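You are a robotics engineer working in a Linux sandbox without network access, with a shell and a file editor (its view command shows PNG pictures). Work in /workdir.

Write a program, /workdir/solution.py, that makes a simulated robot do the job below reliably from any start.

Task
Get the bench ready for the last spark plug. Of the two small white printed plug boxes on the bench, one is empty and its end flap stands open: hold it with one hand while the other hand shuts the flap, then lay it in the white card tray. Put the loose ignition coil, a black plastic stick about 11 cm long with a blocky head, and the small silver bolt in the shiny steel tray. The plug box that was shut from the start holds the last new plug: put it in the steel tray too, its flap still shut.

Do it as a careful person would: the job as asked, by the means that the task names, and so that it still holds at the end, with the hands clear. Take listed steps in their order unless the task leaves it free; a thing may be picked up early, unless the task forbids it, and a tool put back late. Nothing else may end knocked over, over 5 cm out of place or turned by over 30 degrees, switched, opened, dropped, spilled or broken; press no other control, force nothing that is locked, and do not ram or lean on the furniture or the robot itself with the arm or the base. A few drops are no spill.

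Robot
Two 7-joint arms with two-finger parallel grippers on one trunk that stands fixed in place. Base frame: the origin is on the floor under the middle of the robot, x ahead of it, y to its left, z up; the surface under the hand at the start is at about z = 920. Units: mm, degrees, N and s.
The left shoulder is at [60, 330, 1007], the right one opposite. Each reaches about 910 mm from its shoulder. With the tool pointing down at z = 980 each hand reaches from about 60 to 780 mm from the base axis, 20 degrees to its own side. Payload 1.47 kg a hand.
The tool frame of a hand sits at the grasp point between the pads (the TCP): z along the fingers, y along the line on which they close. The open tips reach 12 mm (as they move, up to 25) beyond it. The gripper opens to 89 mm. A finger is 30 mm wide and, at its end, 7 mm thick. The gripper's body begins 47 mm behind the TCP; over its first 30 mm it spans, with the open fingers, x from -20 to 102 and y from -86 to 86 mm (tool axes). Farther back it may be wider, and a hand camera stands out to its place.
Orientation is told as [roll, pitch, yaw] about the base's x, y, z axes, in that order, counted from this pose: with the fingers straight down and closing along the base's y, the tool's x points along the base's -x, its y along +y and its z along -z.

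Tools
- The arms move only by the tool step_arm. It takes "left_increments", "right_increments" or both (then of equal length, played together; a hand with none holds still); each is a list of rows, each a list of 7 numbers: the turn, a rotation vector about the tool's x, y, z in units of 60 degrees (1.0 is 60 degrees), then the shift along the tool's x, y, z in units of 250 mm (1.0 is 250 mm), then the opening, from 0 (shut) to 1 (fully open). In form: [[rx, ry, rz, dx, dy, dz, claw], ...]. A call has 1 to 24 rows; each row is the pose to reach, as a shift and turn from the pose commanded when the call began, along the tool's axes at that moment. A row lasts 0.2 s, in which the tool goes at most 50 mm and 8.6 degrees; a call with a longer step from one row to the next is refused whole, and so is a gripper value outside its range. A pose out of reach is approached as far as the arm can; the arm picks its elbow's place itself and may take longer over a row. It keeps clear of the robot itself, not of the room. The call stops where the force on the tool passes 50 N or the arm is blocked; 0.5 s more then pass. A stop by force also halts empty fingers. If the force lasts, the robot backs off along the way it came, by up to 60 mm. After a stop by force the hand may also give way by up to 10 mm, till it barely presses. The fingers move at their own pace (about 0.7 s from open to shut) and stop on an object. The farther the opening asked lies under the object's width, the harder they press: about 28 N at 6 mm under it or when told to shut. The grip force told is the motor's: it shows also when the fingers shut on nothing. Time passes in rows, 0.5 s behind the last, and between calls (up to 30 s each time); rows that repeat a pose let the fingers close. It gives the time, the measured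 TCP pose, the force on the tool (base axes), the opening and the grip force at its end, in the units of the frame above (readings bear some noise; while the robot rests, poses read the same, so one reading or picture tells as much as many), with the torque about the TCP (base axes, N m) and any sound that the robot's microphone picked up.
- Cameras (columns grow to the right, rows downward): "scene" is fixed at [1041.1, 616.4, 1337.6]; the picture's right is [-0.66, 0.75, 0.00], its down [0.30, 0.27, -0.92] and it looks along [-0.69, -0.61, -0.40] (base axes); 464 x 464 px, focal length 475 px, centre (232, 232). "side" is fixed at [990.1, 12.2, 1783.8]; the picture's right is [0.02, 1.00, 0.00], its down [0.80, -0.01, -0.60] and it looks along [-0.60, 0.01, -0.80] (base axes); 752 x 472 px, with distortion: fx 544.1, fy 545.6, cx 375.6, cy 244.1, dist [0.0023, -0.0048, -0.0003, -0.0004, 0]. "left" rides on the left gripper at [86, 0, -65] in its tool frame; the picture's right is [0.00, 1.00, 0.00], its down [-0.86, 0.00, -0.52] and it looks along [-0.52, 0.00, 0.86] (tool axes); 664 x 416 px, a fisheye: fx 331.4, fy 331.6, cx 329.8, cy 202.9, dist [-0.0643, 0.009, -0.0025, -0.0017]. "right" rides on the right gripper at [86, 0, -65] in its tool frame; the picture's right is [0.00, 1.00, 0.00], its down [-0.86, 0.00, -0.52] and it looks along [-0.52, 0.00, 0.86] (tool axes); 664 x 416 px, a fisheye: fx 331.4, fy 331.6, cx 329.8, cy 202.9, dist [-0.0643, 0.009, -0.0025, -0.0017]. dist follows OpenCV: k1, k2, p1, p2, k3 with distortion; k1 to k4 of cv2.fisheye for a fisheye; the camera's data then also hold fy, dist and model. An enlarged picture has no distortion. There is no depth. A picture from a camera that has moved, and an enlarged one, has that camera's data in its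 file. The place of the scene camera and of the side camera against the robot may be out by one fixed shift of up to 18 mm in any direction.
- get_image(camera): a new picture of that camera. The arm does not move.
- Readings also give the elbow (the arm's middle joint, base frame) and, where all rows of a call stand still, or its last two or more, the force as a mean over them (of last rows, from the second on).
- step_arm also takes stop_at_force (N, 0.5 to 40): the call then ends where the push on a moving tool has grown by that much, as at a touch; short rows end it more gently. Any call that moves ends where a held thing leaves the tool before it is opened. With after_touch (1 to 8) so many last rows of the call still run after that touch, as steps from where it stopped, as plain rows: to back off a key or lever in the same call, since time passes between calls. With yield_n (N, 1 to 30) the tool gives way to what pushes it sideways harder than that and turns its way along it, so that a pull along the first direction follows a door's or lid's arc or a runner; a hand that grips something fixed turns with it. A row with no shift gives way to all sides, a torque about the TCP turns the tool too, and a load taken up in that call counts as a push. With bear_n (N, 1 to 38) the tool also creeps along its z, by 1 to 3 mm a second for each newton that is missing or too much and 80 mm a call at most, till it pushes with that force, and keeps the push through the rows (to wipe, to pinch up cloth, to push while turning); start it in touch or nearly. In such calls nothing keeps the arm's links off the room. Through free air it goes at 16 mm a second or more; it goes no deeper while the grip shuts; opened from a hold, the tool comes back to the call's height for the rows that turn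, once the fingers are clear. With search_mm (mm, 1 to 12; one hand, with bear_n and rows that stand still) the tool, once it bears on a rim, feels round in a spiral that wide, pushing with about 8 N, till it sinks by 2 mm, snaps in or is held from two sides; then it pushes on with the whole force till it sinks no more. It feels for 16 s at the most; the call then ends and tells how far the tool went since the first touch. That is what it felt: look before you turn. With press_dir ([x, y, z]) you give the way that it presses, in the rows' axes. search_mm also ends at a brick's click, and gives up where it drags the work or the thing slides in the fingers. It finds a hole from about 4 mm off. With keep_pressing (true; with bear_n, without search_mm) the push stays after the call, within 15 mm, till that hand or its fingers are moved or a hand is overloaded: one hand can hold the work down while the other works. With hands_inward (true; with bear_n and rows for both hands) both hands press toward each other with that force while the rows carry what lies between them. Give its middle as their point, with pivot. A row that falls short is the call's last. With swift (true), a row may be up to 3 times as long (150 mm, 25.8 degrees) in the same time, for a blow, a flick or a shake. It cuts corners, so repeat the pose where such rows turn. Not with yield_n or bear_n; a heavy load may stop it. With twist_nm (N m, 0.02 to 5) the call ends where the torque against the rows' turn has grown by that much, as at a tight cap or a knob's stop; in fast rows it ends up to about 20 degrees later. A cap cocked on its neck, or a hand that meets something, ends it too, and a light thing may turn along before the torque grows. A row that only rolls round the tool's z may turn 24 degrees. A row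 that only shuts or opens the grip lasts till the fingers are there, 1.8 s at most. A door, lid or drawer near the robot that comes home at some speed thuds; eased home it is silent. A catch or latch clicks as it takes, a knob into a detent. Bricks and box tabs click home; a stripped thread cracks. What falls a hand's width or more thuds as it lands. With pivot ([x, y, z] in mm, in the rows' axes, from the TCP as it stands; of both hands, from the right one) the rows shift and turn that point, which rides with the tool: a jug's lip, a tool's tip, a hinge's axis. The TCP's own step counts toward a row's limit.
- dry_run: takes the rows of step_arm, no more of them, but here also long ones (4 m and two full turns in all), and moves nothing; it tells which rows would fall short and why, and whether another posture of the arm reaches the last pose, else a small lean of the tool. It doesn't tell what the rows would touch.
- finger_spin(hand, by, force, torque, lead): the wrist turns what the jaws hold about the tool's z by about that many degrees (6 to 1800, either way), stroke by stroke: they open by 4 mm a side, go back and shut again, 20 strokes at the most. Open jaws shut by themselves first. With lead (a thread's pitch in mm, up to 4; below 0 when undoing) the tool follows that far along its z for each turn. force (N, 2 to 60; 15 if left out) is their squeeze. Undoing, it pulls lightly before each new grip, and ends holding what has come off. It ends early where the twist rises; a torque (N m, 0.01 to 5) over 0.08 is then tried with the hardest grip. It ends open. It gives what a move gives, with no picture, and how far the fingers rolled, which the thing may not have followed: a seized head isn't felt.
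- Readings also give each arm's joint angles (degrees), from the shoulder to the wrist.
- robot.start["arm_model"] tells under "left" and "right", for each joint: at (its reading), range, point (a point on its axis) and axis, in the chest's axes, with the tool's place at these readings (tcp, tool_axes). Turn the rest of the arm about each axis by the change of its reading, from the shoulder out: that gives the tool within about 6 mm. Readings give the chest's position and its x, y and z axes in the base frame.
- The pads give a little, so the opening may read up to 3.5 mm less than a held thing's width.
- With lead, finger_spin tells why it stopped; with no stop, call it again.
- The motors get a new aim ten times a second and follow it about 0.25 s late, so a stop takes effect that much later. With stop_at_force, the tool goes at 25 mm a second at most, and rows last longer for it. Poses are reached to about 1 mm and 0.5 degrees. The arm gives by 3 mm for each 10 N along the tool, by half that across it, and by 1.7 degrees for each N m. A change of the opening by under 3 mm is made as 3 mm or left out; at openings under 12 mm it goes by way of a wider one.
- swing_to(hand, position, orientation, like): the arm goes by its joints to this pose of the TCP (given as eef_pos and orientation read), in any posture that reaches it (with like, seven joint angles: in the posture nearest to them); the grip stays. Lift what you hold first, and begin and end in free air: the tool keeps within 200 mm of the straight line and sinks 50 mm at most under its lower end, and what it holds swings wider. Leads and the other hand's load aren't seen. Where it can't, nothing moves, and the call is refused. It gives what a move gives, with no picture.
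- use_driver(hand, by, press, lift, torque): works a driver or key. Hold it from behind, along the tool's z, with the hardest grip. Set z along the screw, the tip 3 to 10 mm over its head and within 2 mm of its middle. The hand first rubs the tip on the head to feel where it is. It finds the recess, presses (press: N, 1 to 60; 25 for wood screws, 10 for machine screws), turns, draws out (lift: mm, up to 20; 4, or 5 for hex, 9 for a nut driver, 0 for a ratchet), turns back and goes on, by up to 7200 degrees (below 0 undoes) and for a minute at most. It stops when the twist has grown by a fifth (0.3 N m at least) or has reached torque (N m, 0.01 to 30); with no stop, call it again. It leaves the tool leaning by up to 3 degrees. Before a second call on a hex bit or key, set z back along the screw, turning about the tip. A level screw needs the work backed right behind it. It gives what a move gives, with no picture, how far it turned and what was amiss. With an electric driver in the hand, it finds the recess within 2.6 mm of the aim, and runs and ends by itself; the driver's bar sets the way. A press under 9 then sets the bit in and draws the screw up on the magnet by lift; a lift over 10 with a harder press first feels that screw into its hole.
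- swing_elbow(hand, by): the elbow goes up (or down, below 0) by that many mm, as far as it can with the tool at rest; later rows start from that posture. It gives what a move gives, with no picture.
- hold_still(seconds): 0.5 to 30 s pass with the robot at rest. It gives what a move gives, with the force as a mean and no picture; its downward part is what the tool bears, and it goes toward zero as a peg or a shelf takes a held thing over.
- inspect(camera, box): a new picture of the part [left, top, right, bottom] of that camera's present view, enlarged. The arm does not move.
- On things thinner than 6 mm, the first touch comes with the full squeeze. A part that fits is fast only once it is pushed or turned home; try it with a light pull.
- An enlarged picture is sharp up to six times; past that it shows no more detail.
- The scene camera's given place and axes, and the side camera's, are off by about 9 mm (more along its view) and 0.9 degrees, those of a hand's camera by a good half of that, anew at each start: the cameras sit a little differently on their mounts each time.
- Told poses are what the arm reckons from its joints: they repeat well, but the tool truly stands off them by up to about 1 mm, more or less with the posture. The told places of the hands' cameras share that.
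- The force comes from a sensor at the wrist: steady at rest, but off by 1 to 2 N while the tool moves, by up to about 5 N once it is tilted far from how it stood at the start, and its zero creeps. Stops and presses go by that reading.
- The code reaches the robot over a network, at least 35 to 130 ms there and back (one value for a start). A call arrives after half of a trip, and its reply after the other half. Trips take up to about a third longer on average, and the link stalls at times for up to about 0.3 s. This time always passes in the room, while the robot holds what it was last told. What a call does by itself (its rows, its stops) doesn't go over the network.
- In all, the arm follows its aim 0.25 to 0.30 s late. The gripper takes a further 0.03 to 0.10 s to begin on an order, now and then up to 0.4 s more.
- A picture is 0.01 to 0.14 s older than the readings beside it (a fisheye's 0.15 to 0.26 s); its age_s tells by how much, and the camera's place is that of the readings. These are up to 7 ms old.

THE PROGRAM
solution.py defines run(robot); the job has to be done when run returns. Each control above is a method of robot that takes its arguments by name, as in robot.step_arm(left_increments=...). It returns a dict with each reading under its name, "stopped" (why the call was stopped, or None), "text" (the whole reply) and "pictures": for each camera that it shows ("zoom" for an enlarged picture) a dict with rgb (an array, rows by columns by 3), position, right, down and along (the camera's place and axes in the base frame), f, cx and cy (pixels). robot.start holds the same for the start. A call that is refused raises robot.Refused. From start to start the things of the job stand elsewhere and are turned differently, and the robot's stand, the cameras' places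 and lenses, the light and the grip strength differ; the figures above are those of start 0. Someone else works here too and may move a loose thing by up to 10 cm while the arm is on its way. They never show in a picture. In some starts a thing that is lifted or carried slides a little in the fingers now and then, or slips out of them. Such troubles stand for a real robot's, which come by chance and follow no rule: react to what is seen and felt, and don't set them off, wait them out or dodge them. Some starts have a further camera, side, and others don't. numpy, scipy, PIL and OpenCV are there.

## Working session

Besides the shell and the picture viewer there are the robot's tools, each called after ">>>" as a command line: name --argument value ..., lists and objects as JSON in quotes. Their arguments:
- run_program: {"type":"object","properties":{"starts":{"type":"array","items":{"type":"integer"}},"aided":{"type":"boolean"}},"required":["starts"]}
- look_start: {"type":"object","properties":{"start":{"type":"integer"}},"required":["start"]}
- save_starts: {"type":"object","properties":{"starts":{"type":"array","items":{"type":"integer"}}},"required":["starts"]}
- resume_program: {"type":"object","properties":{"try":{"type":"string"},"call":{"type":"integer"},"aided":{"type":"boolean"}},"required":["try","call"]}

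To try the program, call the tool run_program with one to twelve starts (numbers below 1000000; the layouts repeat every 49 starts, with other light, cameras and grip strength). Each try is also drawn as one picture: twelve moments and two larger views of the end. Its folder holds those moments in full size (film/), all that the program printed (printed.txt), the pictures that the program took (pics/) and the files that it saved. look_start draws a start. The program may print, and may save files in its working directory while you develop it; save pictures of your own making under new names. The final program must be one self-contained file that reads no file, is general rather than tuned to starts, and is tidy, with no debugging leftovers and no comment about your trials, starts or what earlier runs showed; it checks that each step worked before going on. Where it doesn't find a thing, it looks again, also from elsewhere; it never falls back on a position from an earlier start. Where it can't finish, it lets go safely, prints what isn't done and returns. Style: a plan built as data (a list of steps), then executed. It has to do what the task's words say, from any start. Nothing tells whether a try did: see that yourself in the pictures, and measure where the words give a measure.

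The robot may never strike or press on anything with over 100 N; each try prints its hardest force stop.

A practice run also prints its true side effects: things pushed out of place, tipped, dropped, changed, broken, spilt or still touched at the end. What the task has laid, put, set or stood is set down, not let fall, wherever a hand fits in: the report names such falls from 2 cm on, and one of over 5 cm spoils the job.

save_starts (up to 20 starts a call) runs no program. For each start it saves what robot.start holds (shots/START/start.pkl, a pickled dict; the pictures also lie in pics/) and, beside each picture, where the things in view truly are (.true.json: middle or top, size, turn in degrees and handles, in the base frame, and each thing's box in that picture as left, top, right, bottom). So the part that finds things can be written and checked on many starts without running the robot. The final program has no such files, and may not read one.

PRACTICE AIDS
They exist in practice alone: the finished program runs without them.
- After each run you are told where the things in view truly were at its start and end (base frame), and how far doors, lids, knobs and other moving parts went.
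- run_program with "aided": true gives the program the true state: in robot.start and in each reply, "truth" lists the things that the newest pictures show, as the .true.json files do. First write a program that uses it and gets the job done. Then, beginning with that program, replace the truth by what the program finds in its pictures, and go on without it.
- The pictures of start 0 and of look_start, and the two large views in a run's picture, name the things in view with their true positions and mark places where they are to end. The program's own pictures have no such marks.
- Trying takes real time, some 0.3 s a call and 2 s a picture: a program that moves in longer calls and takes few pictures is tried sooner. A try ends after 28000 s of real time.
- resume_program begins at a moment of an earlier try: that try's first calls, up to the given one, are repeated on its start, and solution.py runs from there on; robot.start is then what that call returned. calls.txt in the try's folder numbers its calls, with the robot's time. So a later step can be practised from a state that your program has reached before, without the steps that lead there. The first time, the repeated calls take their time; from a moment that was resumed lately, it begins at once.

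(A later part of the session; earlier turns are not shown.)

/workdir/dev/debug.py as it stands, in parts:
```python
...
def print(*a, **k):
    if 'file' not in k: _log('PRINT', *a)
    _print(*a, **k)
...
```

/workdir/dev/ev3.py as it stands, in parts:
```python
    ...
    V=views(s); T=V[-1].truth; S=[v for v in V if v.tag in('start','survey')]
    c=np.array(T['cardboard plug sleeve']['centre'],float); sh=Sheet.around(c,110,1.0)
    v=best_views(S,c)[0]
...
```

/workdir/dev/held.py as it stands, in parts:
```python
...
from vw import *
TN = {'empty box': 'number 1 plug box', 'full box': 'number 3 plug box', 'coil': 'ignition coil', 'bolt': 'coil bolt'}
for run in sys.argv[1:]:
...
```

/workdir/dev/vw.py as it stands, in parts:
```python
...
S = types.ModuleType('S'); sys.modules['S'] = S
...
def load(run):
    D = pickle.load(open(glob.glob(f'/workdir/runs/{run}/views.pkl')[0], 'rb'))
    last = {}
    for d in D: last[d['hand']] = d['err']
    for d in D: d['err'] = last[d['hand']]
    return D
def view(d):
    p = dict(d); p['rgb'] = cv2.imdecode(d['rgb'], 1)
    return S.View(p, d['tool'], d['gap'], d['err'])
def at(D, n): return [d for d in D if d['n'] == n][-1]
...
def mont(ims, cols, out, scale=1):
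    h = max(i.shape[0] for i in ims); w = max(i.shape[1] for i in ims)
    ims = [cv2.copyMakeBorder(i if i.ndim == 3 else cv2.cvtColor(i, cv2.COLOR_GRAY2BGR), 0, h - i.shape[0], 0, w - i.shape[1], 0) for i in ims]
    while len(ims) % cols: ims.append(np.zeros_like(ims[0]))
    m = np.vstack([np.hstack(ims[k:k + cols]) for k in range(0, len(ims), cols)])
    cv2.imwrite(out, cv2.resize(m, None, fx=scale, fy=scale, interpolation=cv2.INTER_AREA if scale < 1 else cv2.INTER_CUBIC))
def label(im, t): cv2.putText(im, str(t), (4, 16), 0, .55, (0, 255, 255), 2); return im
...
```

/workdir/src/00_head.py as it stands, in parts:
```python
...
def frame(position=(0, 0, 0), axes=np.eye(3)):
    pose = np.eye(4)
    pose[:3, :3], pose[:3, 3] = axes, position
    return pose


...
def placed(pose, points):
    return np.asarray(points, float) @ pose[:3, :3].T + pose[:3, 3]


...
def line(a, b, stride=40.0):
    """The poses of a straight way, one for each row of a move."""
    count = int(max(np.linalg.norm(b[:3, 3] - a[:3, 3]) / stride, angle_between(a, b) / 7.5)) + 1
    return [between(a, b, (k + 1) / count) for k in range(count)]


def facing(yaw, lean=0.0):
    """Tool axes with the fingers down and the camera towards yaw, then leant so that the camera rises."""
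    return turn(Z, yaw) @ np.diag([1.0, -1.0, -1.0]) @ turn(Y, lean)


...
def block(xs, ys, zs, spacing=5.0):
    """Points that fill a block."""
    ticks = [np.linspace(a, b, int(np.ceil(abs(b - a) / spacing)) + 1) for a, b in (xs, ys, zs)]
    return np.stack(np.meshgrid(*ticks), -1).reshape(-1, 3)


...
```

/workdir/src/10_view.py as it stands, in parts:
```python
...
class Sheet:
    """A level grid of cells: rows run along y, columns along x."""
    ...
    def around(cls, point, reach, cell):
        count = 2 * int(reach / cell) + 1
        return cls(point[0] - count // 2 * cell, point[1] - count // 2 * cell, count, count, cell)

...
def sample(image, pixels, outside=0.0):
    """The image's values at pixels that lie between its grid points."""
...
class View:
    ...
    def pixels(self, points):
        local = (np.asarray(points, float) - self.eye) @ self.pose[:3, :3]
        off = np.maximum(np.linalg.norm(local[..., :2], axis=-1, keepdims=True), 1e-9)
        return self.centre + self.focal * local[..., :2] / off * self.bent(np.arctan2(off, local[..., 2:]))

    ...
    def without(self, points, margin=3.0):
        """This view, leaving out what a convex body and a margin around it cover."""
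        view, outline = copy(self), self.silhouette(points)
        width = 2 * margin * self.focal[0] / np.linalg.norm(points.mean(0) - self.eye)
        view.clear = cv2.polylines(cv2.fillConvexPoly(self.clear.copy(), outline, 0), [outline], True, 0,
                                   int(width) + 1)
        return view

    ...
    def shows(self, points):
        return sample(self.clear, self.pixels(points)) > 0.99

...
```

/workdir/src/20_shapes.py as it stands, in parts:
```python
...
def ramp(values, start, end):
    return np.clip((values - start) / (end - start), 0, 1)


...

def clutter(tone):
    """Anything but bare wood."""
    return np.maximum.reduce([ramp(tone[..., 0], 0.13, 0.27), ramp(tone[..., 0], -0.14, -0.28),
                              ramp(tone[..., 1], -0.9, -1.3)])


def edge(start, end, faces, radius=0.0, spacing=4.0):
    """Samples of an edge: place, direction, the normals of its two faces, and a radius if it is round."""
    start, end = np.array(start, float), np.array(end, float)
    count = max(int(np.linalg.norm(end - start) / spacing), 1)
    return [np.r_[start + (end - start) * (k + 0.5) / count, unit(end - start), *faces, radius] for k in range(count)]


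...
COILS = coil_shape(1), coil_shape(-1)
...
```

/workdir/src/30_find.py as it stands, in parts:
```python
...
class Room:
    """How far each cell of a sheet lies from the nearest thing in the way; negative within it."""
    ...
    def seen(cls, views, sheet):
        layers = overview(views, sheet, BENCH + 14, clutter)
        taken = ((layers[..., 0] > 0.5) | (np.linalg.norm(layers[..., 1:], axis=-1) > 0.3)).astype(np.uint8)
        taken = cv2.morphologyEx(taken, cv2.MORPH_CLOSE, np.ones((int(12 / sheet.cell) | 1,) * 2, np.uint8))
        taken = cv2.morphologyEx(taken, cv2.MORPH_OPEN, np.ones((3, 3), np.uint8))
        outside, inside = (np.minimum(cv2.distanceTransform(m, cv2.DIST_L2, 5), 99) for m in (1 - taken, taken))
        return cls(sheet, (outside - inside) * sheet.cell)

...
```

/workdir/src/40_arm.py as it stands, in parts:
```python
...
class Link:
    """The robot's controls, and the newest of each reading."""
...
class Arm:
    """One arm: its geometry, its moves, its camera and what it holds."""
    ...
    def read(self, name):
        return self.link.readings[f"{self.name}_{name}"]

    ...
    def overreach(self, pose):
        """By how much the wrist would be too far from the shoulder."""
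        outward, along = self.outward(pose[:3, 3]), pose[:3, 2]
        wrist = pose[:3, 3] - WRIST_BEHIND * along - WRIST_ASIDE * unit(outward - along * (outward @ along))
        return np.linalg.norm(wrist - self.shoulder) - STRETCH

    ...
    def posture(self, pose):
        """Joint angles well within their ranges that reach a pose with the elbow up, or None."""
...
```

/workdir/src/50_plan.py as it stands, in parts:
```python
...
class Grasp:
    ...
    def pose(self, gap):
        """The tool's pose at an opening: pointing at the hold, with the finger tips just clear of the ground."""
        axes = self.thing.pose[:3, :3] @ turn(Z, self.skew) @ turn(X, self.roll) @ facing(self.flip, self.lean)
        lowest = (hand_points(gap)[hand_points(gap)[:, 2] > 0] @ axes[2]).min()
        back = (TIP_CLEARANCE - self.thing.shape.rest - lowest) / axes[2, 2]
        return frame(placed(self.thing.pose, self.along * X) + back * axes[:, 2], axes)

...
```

View /tmp/m.png

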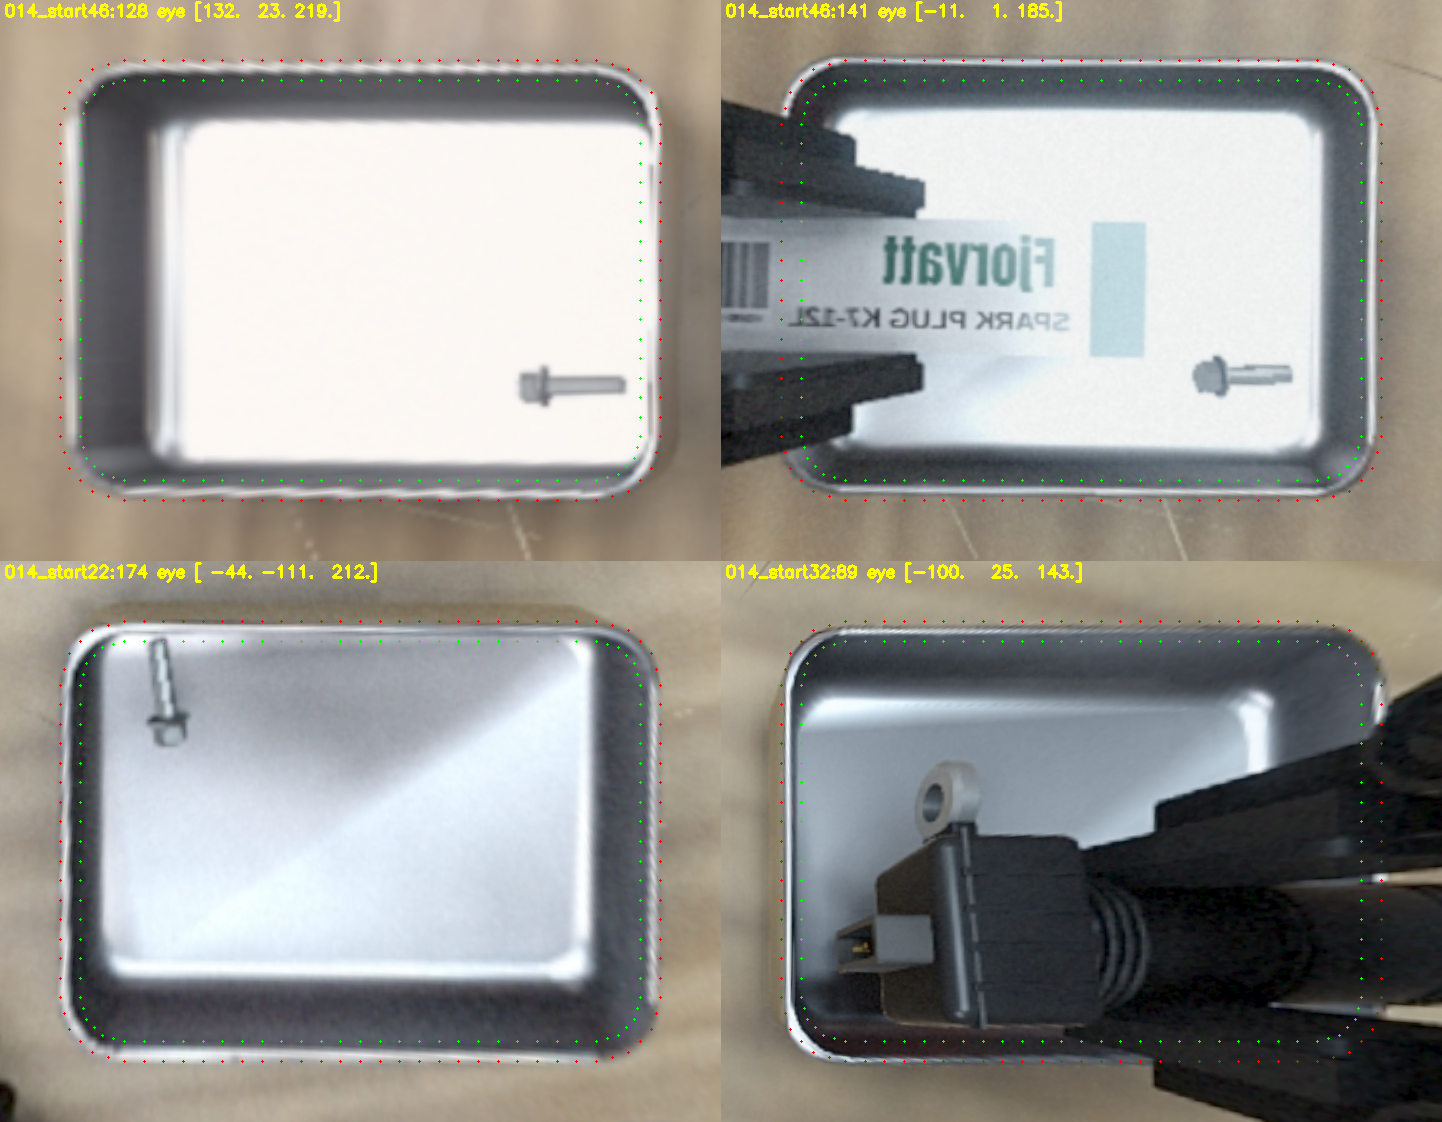

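```bash
cd /workdir; cat > /tmp/a.py <<'E'
import sys; sys.path.insert(0,'dev')
from vw import *
# tone histograms: bare wood in low views (far from any true thing) against things
H={k:np.zeros((300,300)) for k in ('wood low','wood high','sleeve','coil')}
def add(k,t):
    H[k]+=np.histogram2d(t[:,1],t[:,0],300,[[-2.2,1.0],[-1.2,0.8]])[0]
for run in ('014_start4','014_start8','014_start11','014_start22','014_start32','014_start46'):
    D=load(run)
    for d in D[2::3]:
        v=view(d); T=d['truth']
        if d['load']: continue
        P=S.block((330,740),(-370,420),(920,920),3)
        P=P[(np.linalg.norm(P-v.eye,axis=1)<1.5*(v.eye[2]-920))&v.shows(P)]
        keep=np.ones(len(P),bool)
        for t in T.values():
            if 'centre' in t and 'size' in t: keep&=np.linalg.norm(P[:,:2]-t['centre'][:2],axis=1)>max(t['size'])*.62+22
        if keep.any(): add('wood low' if d['tool'][2,3]<1030 else 'wood high',S.sample(v.tone,v.pixels(P[keep])))
        for nm,k in (('cardboard plug sleeve','sleeve'),('ignition coil','coil')):
            if nm in T:
                Q=np.array(T[nm]['centre'])+S.block((-3,3),(-3,3),(0,0),1); Q=Q[v.shows(Q)]
                if len(Q) and np.linalg.norm(Q[0]-v.eye)<380: add(k,S.sample(v.tone,v.pixels(Q)))
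ims=[]
for k,h in H.items():
    im=cv2.applyColorMap((255*np.log1p(h)/np.log1p(h.max())).astype(np.uint8),cv2.COLORMAP_INFERNO)[::-1].copy(); im=cv2.resize(im,None,fx=1.5,fy=1.5)
    for c in np.arange(-1,0.8,.2): x=int((c+1.2)/2*450); cv2.line(im,(x,440),(x,450),(255,255,255)); cv2.putText(im,f'{c:.1f}',(x-12,436),0,.35,(255,255,255))
    for c in np.arange(-2,1,.5): y=450-int((c+2.2)/3.2*450); cv2.line(im,(0,y),(450,y),(70,70,70)); cv2.putText(im,f'{c:.1f}',(2,y),0,.35,(255,255,255))
    cv2.line(im,(270,0),(270,450),(70,70,70))
    ims.append(label(im,k))
mont(ims,2,'/tmp/m.png')
E
python3 /tmp/a.py; grep -c click runs/014*/log.txt
```

```text
runs/014_start11/log.txt:1
runs/014_start22/log.txt:1
runs/014_start32/log.txt:1
runs/014_start4/log.txt:1
runs/014_start46/log.txt:1
runs/014_start8/log.txt:0
```

View /tmp/m.png

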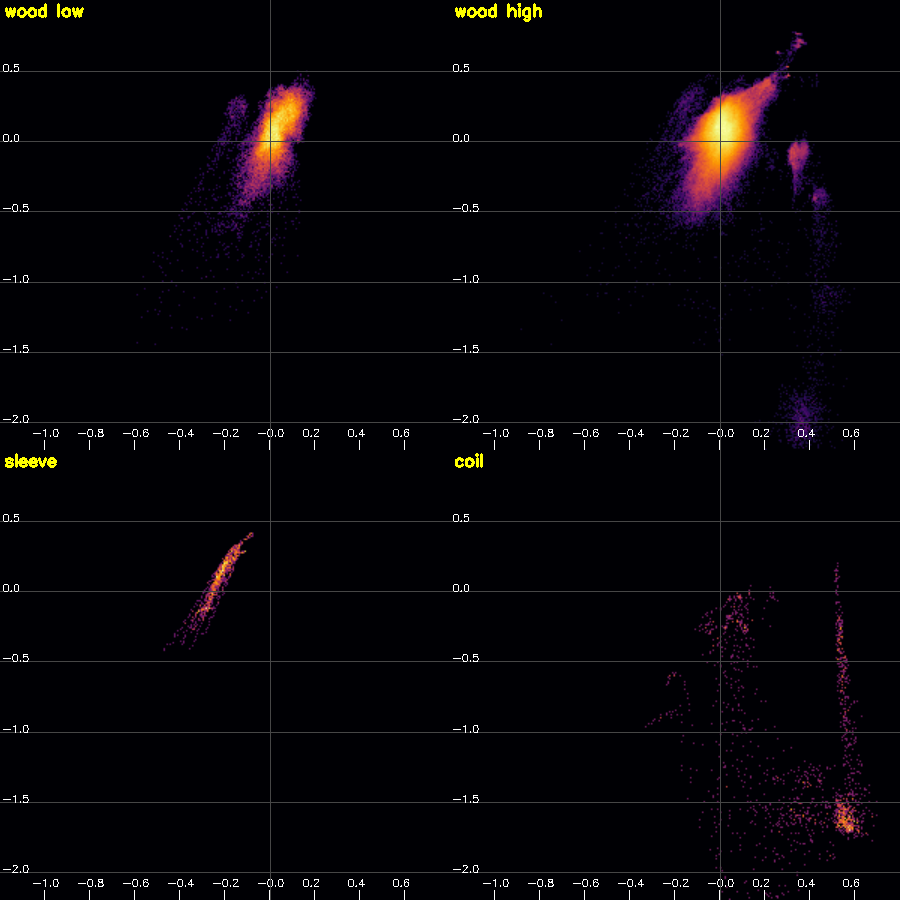

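```bash
cd /workdir; python3 - <<'E'
p='src/20_shapes.py'; s=open(p).read()
old=s[s.index('def clutter(tone):'):s.index('def edge(start')]
new='''def clutter(tone):
    """Anything but bare wood, which turns warmer in the shade."""
    cool, light = tone[..., 0], tone[..., 1]
    return np.maximum.reduce([ramp(cool, 0.13, 0.27), ramp(cool - 0.3 * light, -0.15, -0.27),
                              ramp(light, -0.9, -1.3) * ramp(cool, -0.15, 0.05)])


'''
open(p,'w').write(s.replace(old,new))
E
cat > /tmp/a.py <<'E'
import sys; sys.path.insert(0,'dev')
from vw import *
ims=[]
SH={'empty box':lambda k:S.OPEN_BOX,'full box':lambda k:S.SHUT_BOX,'coil':lambda k:S.COILS[k],'bolt':lambda k:S.BOLT}
for run,n,name in (('014_start8',23,'empty box'),('014_start8',26,'empty box'),('014_start8',197,'coil'),('014_start22',155,'bolt'),('014_start46',61,'coil'),('014_start22',194,'full box')):
    D=load(run); d=at(D,n); v=view(d); pose,k,_=d['known'][name]; shape=SH[name](k)
    sv=[view(e) for e in D[2:] if e['n']<=20]
    sheet=S.Sheet.around(pose[:3,3],150,1.5)
    m=lambda vs:[w.without(S.placed(pose,shape.body)) for w in vs]
    flat=v.flat(sheet,934,v.rgb)[0][...,::-1].astype(np.uint8).copy()
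    for vs in (sv,sv+[v]):
        R=S.Room.seen(m(vs),sheet); im=flat.copy(); im[R.distances<=0]=im[R.distances<=0]//2+np.uint8([127,0,127]); ims.append(label(cv2.resize(im,None,fx=1.6,fy=1.6),f'{run[4:]}:{n} {len(vs)}'))
mont(ims,4,'/tmp/m.png')
E
python3 /tmp/a.py
```

```text
(no output)
```

View /tmp/m.png

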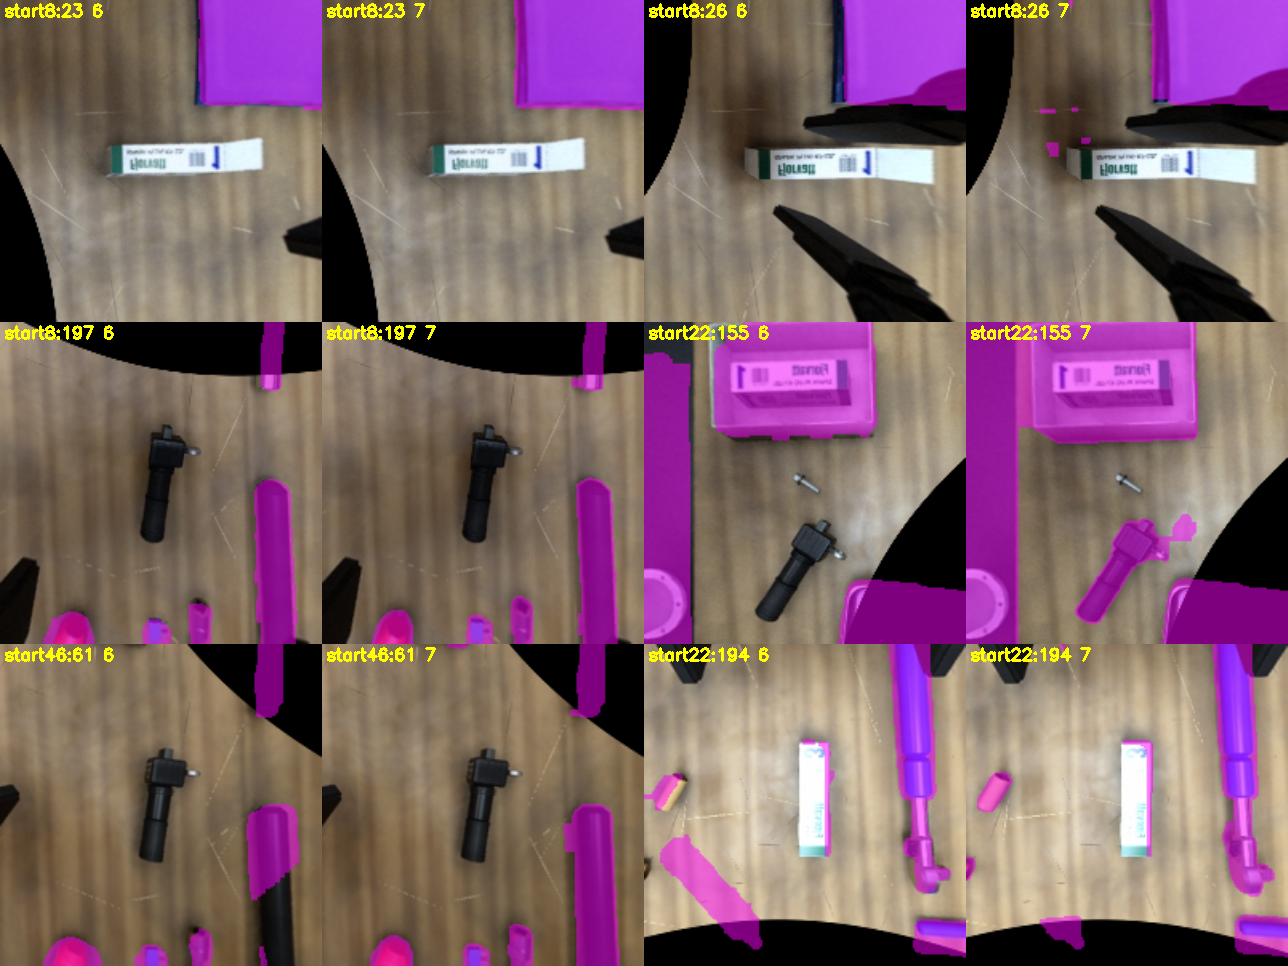

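```bash
cd /workdir; sed -n 1,25p dev/plantest.py; cat > /tmp/a.py <<'E'
import sys; sys.path.insert(0,'dev')
from vw import *
st=pickle.load(open('shots/0/start.pkl','rb'))
class R: start=st
L=S.Link(R)
for name in S.HANDS:
    a=S.Arm(L,name); print(a.limits.tolist())
    for place,yaw,lean in S.SURVEY+[((540,100),-90,0),((540,200),-100,0),((540,100),-120,0),((500,150),-80,0),((500,150),-150,0)]:
        p=S.frame((place[0],place[1]*a.side,1220),S.facing(yaw*a.side,lean)); j=a.posture(p)
        print(name,place,yaw,round(a.overreach(p)),None if j is None else j.round())
E
python3 /tmp/a.py; grep -h 'mount\|identify' runs/014*/log.txt | sed 's/ pitch0 roll0//' | cut -c12-110 | grep -v mount | head -40
```

```text
exec(open('/workdir/dev/ev.py').read().split("if __name__")[0])
class FakeRobot:
    Refused=RuntimeError
    def __init__(s,st): s.start=st
def room_truth(job,T,sheet,skip):
    m=np.zeros((sheet.rows,sheet.columns),np.uint8)
    for n,t in T.items():
        if n in NAMES or 'flap' in n or not('size' in t or 'corners' in t): continue
        if 'corners' in t: P=np.array(t['corners'])
        else:
            sz=sorted(t['size'])[::-1]; P=placed(lying(*t['centre'],t['yaw']),[(a*sz[0]/2,b*sz[1]/2,0) for a,b in((1,1),(1,-1),(-1,-1),(-1,1))])
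        cv2.fillPoly(m,[sheet.cells(P).astype(np.int32)],1)
    for t in job.things.values():
        if t is not skip: cv2.fillPoly(m,[sheet.cells(placed(t.pose,np.c_[t.shape.outline,t.shape.outline[:,0]*0])).astype(np.int32)],1)
    m[:,:max(0,int((job.things['bolt'].x0-105-sheet.x)/sheet.cell))]=1
    o,i=(np.minimum(cv2.distanceTransform(x,cv2.DIST_L2,5),99) for x in(1-m,m)); return Room(sheet,(o-i)*sheet.cell)
TN={'empty box':'number 1 plug box','full box':'number 3 plug box','coil':'ignition coil','bolt':'coil bolt','card tray':'white card tray','steel tray':'steel parts tray'}
for s in map(int,sys.argv[1:]):
    st=pickle.load(open(f'/workdir/shots/{s}/start.pkl','rb')); job=Job(FakeRobot(st)); T=start_truth(s)
    for n,t in job.things.items():
        t.shape=t.shapes[-1]; t.pose=tpose(T,TN[n]); t.pose[2,3]=BENCH+t.shape.rest
    job.things['bolt'].x0=job.things['bolt'].pose[0,3]
    out=[f'{s:2d}']; t0=time.time()
    for n,tr in(('empty box','card tray'),('coil','steel tray'),('bolt','steel tray'),('full box','steel tray')):
        t,tray=job.things[n],job.things[tr]; o=n[:5]+':'
[[-175.0, 175.0], [-116.0, 118.0], [-175.0, 175.0], [-3.0, 181.0], [-175.0, 175.0], [-95.0, 178.0], [-175.0, 175.0]]
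right (540, 300) 90 -28 [  4.  10.  -0.  62.   0. 108.  94.]
right (400, 220) 0 -204 [ 20. -39.   3. 119.  -9.  74.  23.]
right (660, 220) 0 -66 [13.  7. -0. 78. -7. 65. 14.]
right (540, 100) -100 7 None
right (540, 100) -90 7 None
right (540, 200) -100 -17 [ 15.  15.   0.  55.  -0. 110. -85.]
right (540, 100) -120 7 None
right (500, 150) -80 -32 [ 22.   9.   0.  63.  -0. 108. -58.]
right (500, 150) -150 -32 [  22.    9.    0.   63.   -0.  108. -128.]
[[-175.0, 175.0], [-116.0, 118.0], [-175.0, 175.0], [-3.0, 181.0], [-175.0, 175.0], [-95.0, 178.0], [-175.0, 175.0]]
left (540, 300) 90 -28 [  4.  10.  -0.  61.   0. 108.  94.]
left (400, 220) 0 -204 [ 20. -39.   3. 119.  -9.  74.  23.]
left (660, 220) 0 -66 [13.  7. -0. 78. -7. 65. 14.]
left (540, 100) -100 7 None
left (540, 100) -90 7 None
left (540, 200) -100 -17 [ 15.  15.   0.  55.  -0. 110. -85.]
left (540, 100) -120 7 None
left (500, 150) -80 -32 [ 22.   9.   0.  63.  -0. 108. -58.]
left (500, 150) -150 -32 [  22.    9.    0.   63.   -0.  108. -128.]
 identify steel tray (609.4,228.6,920.0 h107) true [611.0, 228.0, 932.0] y-73.0 t0 [0.63, 0.35, 0.0
 identify card tray (366.0,-67.0,920.0 h150) true [366.0, -67.0, 935.0] y-30.0 t0 [0.5] 1.4s
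 identify empty box (544.2,-244.9,932.5 h16) true [545.0, -244.0, 932.0] y15.0 t0 [0.77, 0.71, 0.25
 identify full box (750.0,-151.2,932.5 h-90) true [750.0, -150.0, 932.0] y-90.0 t0 [0.71, 0.35, 0.1
 identify coil (797.0,336.5,932.0 h100) true [807.0, 339.0, 932.0] y-82.0 t89 [0.79, 0.51, 0.36, 0.
 identify bolt (405.3,152.9,924.5 h34) true [405.0, 153.0, 925.0] y-90.0 t81 [0.55, 0.48, 0.41, 0.3
 identify steel tray (494.0,326.2,920.0 h96) true [494.0, 326.0, 932.0] y96.0 t0 [0.63, 0.36, 0.1] 
 identify card tray (399.6,63.3,920.0 h-1) true [399.0, 63.0, 935.0] y-2.0 t0 [0.6] 1.4s
 identify empty box (650.8,-71.2,932.5 h48) true [650.0, -70.0, 932.0] y48.0 t0 [0.71, 0.65, 0.34, 
 identify full box (750.9,-151.2,932.5 h-90) true [750.0, -150.0, 932.0] y-90.0 t0 [0.65, 0.34, 0.0
 identify coil (798.2,338.0,932.0 h100) true [807.0, 339.0, 932.0] y-82.0 t89 [0.81, 0.38, 0.25, 0.
 identify bolt None true [405.0, 154.0, 925.0] y-90.0 t81 [0.39, 0.3, 0.25, 0.25, -0.09] 1.5s
 identify bolt (405.8,154.3,924.5 h33) true [405.0, 154.0, 925.0] y-90.0 t81 [0.52, 0.43, 0.43, 0.3
 identify steel tray (558.8,272.2,920.0 h75) true [560.0, 271.0, 932.0] y75.0 t0 [0.74, 0.47] 1.4s
 identify card tray (341.0,-54.3,920.0 h7) true [341.0, -55.0, 935.0] y-173.0 t0 [0.57] 1.4s
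 identify empty box (796.3,-416.3,932.5 h-179) true [797.0, -417.0, 932.0] y-179.0 t0 [0.81, 0.8, 0
 identify full box (699.3,-198.3,932.5 h-90) true [700.0, -200.0, 932.0] y-90.0 t0 [0.8, 0.37, 0.13
 identify coil (747.1,289.8,932.0 h100) true [757.0, 289.0, 932.0] y-82.0 t89 [0.79, 0.28, 0.21, 0.
 identify bolt (354.8,105.1,924.5 h35) true [355.0, 103.0, 925.0] y-90.0 t81 [0.64, 0.42, 0.33, 0.2
 identify steel tray (604.2,307.3,920.0 h109) true [606.0, 305.0, 932.0] y-71.0 t0 [0.61, 0.41] 1.4
 identify card tray (388.3,-24.2,920.0 h161) true [389.0, -24.0, 935.0] y-20.0 t0 [0.5, 0.02] 1.4s
 identify empty box (636.0,-142.9,932.5 h113) true [637.0, -143.0, 932.0] y113.0 t0 [0.7, 0.65, 0.3
 identify full box (698.9,-150.0,932.5 h-90) true [700.0, -150.0, 932.0] y-90.0 t0 [0.7, 0.38, 0.16
 identify coil (747.2,338.3,932.0 h99) true [757.0, 339.0, 932.0] y-82.0 t89 [0.72, 0.41, 0.26, 0.2
 identify bolt (780.2,601.4,924.5 h91) true [355.0, 153.0, 925.0] y-90.0 t81 [0.48, 0.4, 0.36, 0.33
 identify bolt (354.6,153.8,924.5 h34) true [355.0, 153.0, 925.0] y-90.0 t81 [0.59, 0.37, 0.35, 0.0
 identify steel tray (553.9,229.1,920.0 h171) true [553.0, 229.0, 932.0] y-9.0 t0 [0.73, 0.32, 0.03
 identify card tray (476.5,-157.3,920.0 h18) true [477.0, -158.0, 935.0] y18.0 t0 [0.59] 1.4s
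 identify empty box (599.6,-288.4,932.5 h136) true [600.0, -289.0, 932.0] y136.0 t0 [0.83, 0.79, 0.
 identify full box (849.5,-199.4,932.5 h-90) true [850.0, -200.0, 932.0] y-90.0 t0 [0.83, 0.36, 0.0
 identify coil (898.9,287.8,932.0 h99) true [907.0, 289.0, 932.0] y-82.0 t89 [0.84] 3.3s
 identify bolt (506.7,104.2,924.5 h35) true [505.0, 103.0, 925.0] y-90.0 t81 [0.64, 0.32, 0.21, 0.2
 identify steel tray (383.1,277.9,920.0 h80) true [383.0, 278.0, 932.0] y-100.0 t0 [0.68, 0.42] 1.4
 identify card tray (410.9,-27.8,920.0 h26) true [410.0, -28.0, 935.0] y26.0 t0 [0.59, 0.05] 1.4s
 identify empty box (485.4,-337.8,932.5 h-1) true [485.0, -338.0, 932.0] y-1.0 t0 [0.79, 0.68, 0.39
 identify full box (700.4,-150.0,932.5 h-90) true [700.0, -150.0, 932.0] y-90.0 t0 [0.68, 0.39, 0.1
 identify coil (748.1,338.6,932.0 h99) true [757.0, 339.0, 932.0] y-82.0 t89 [0.79, 0.46, 0.26, 0.2
 identify bolt (356.0,154.3,924.5 h35) true [355.0, 154.0, 925.0] y-90.0 t81 [0.61, 0.43, 0.39, 0.3
```

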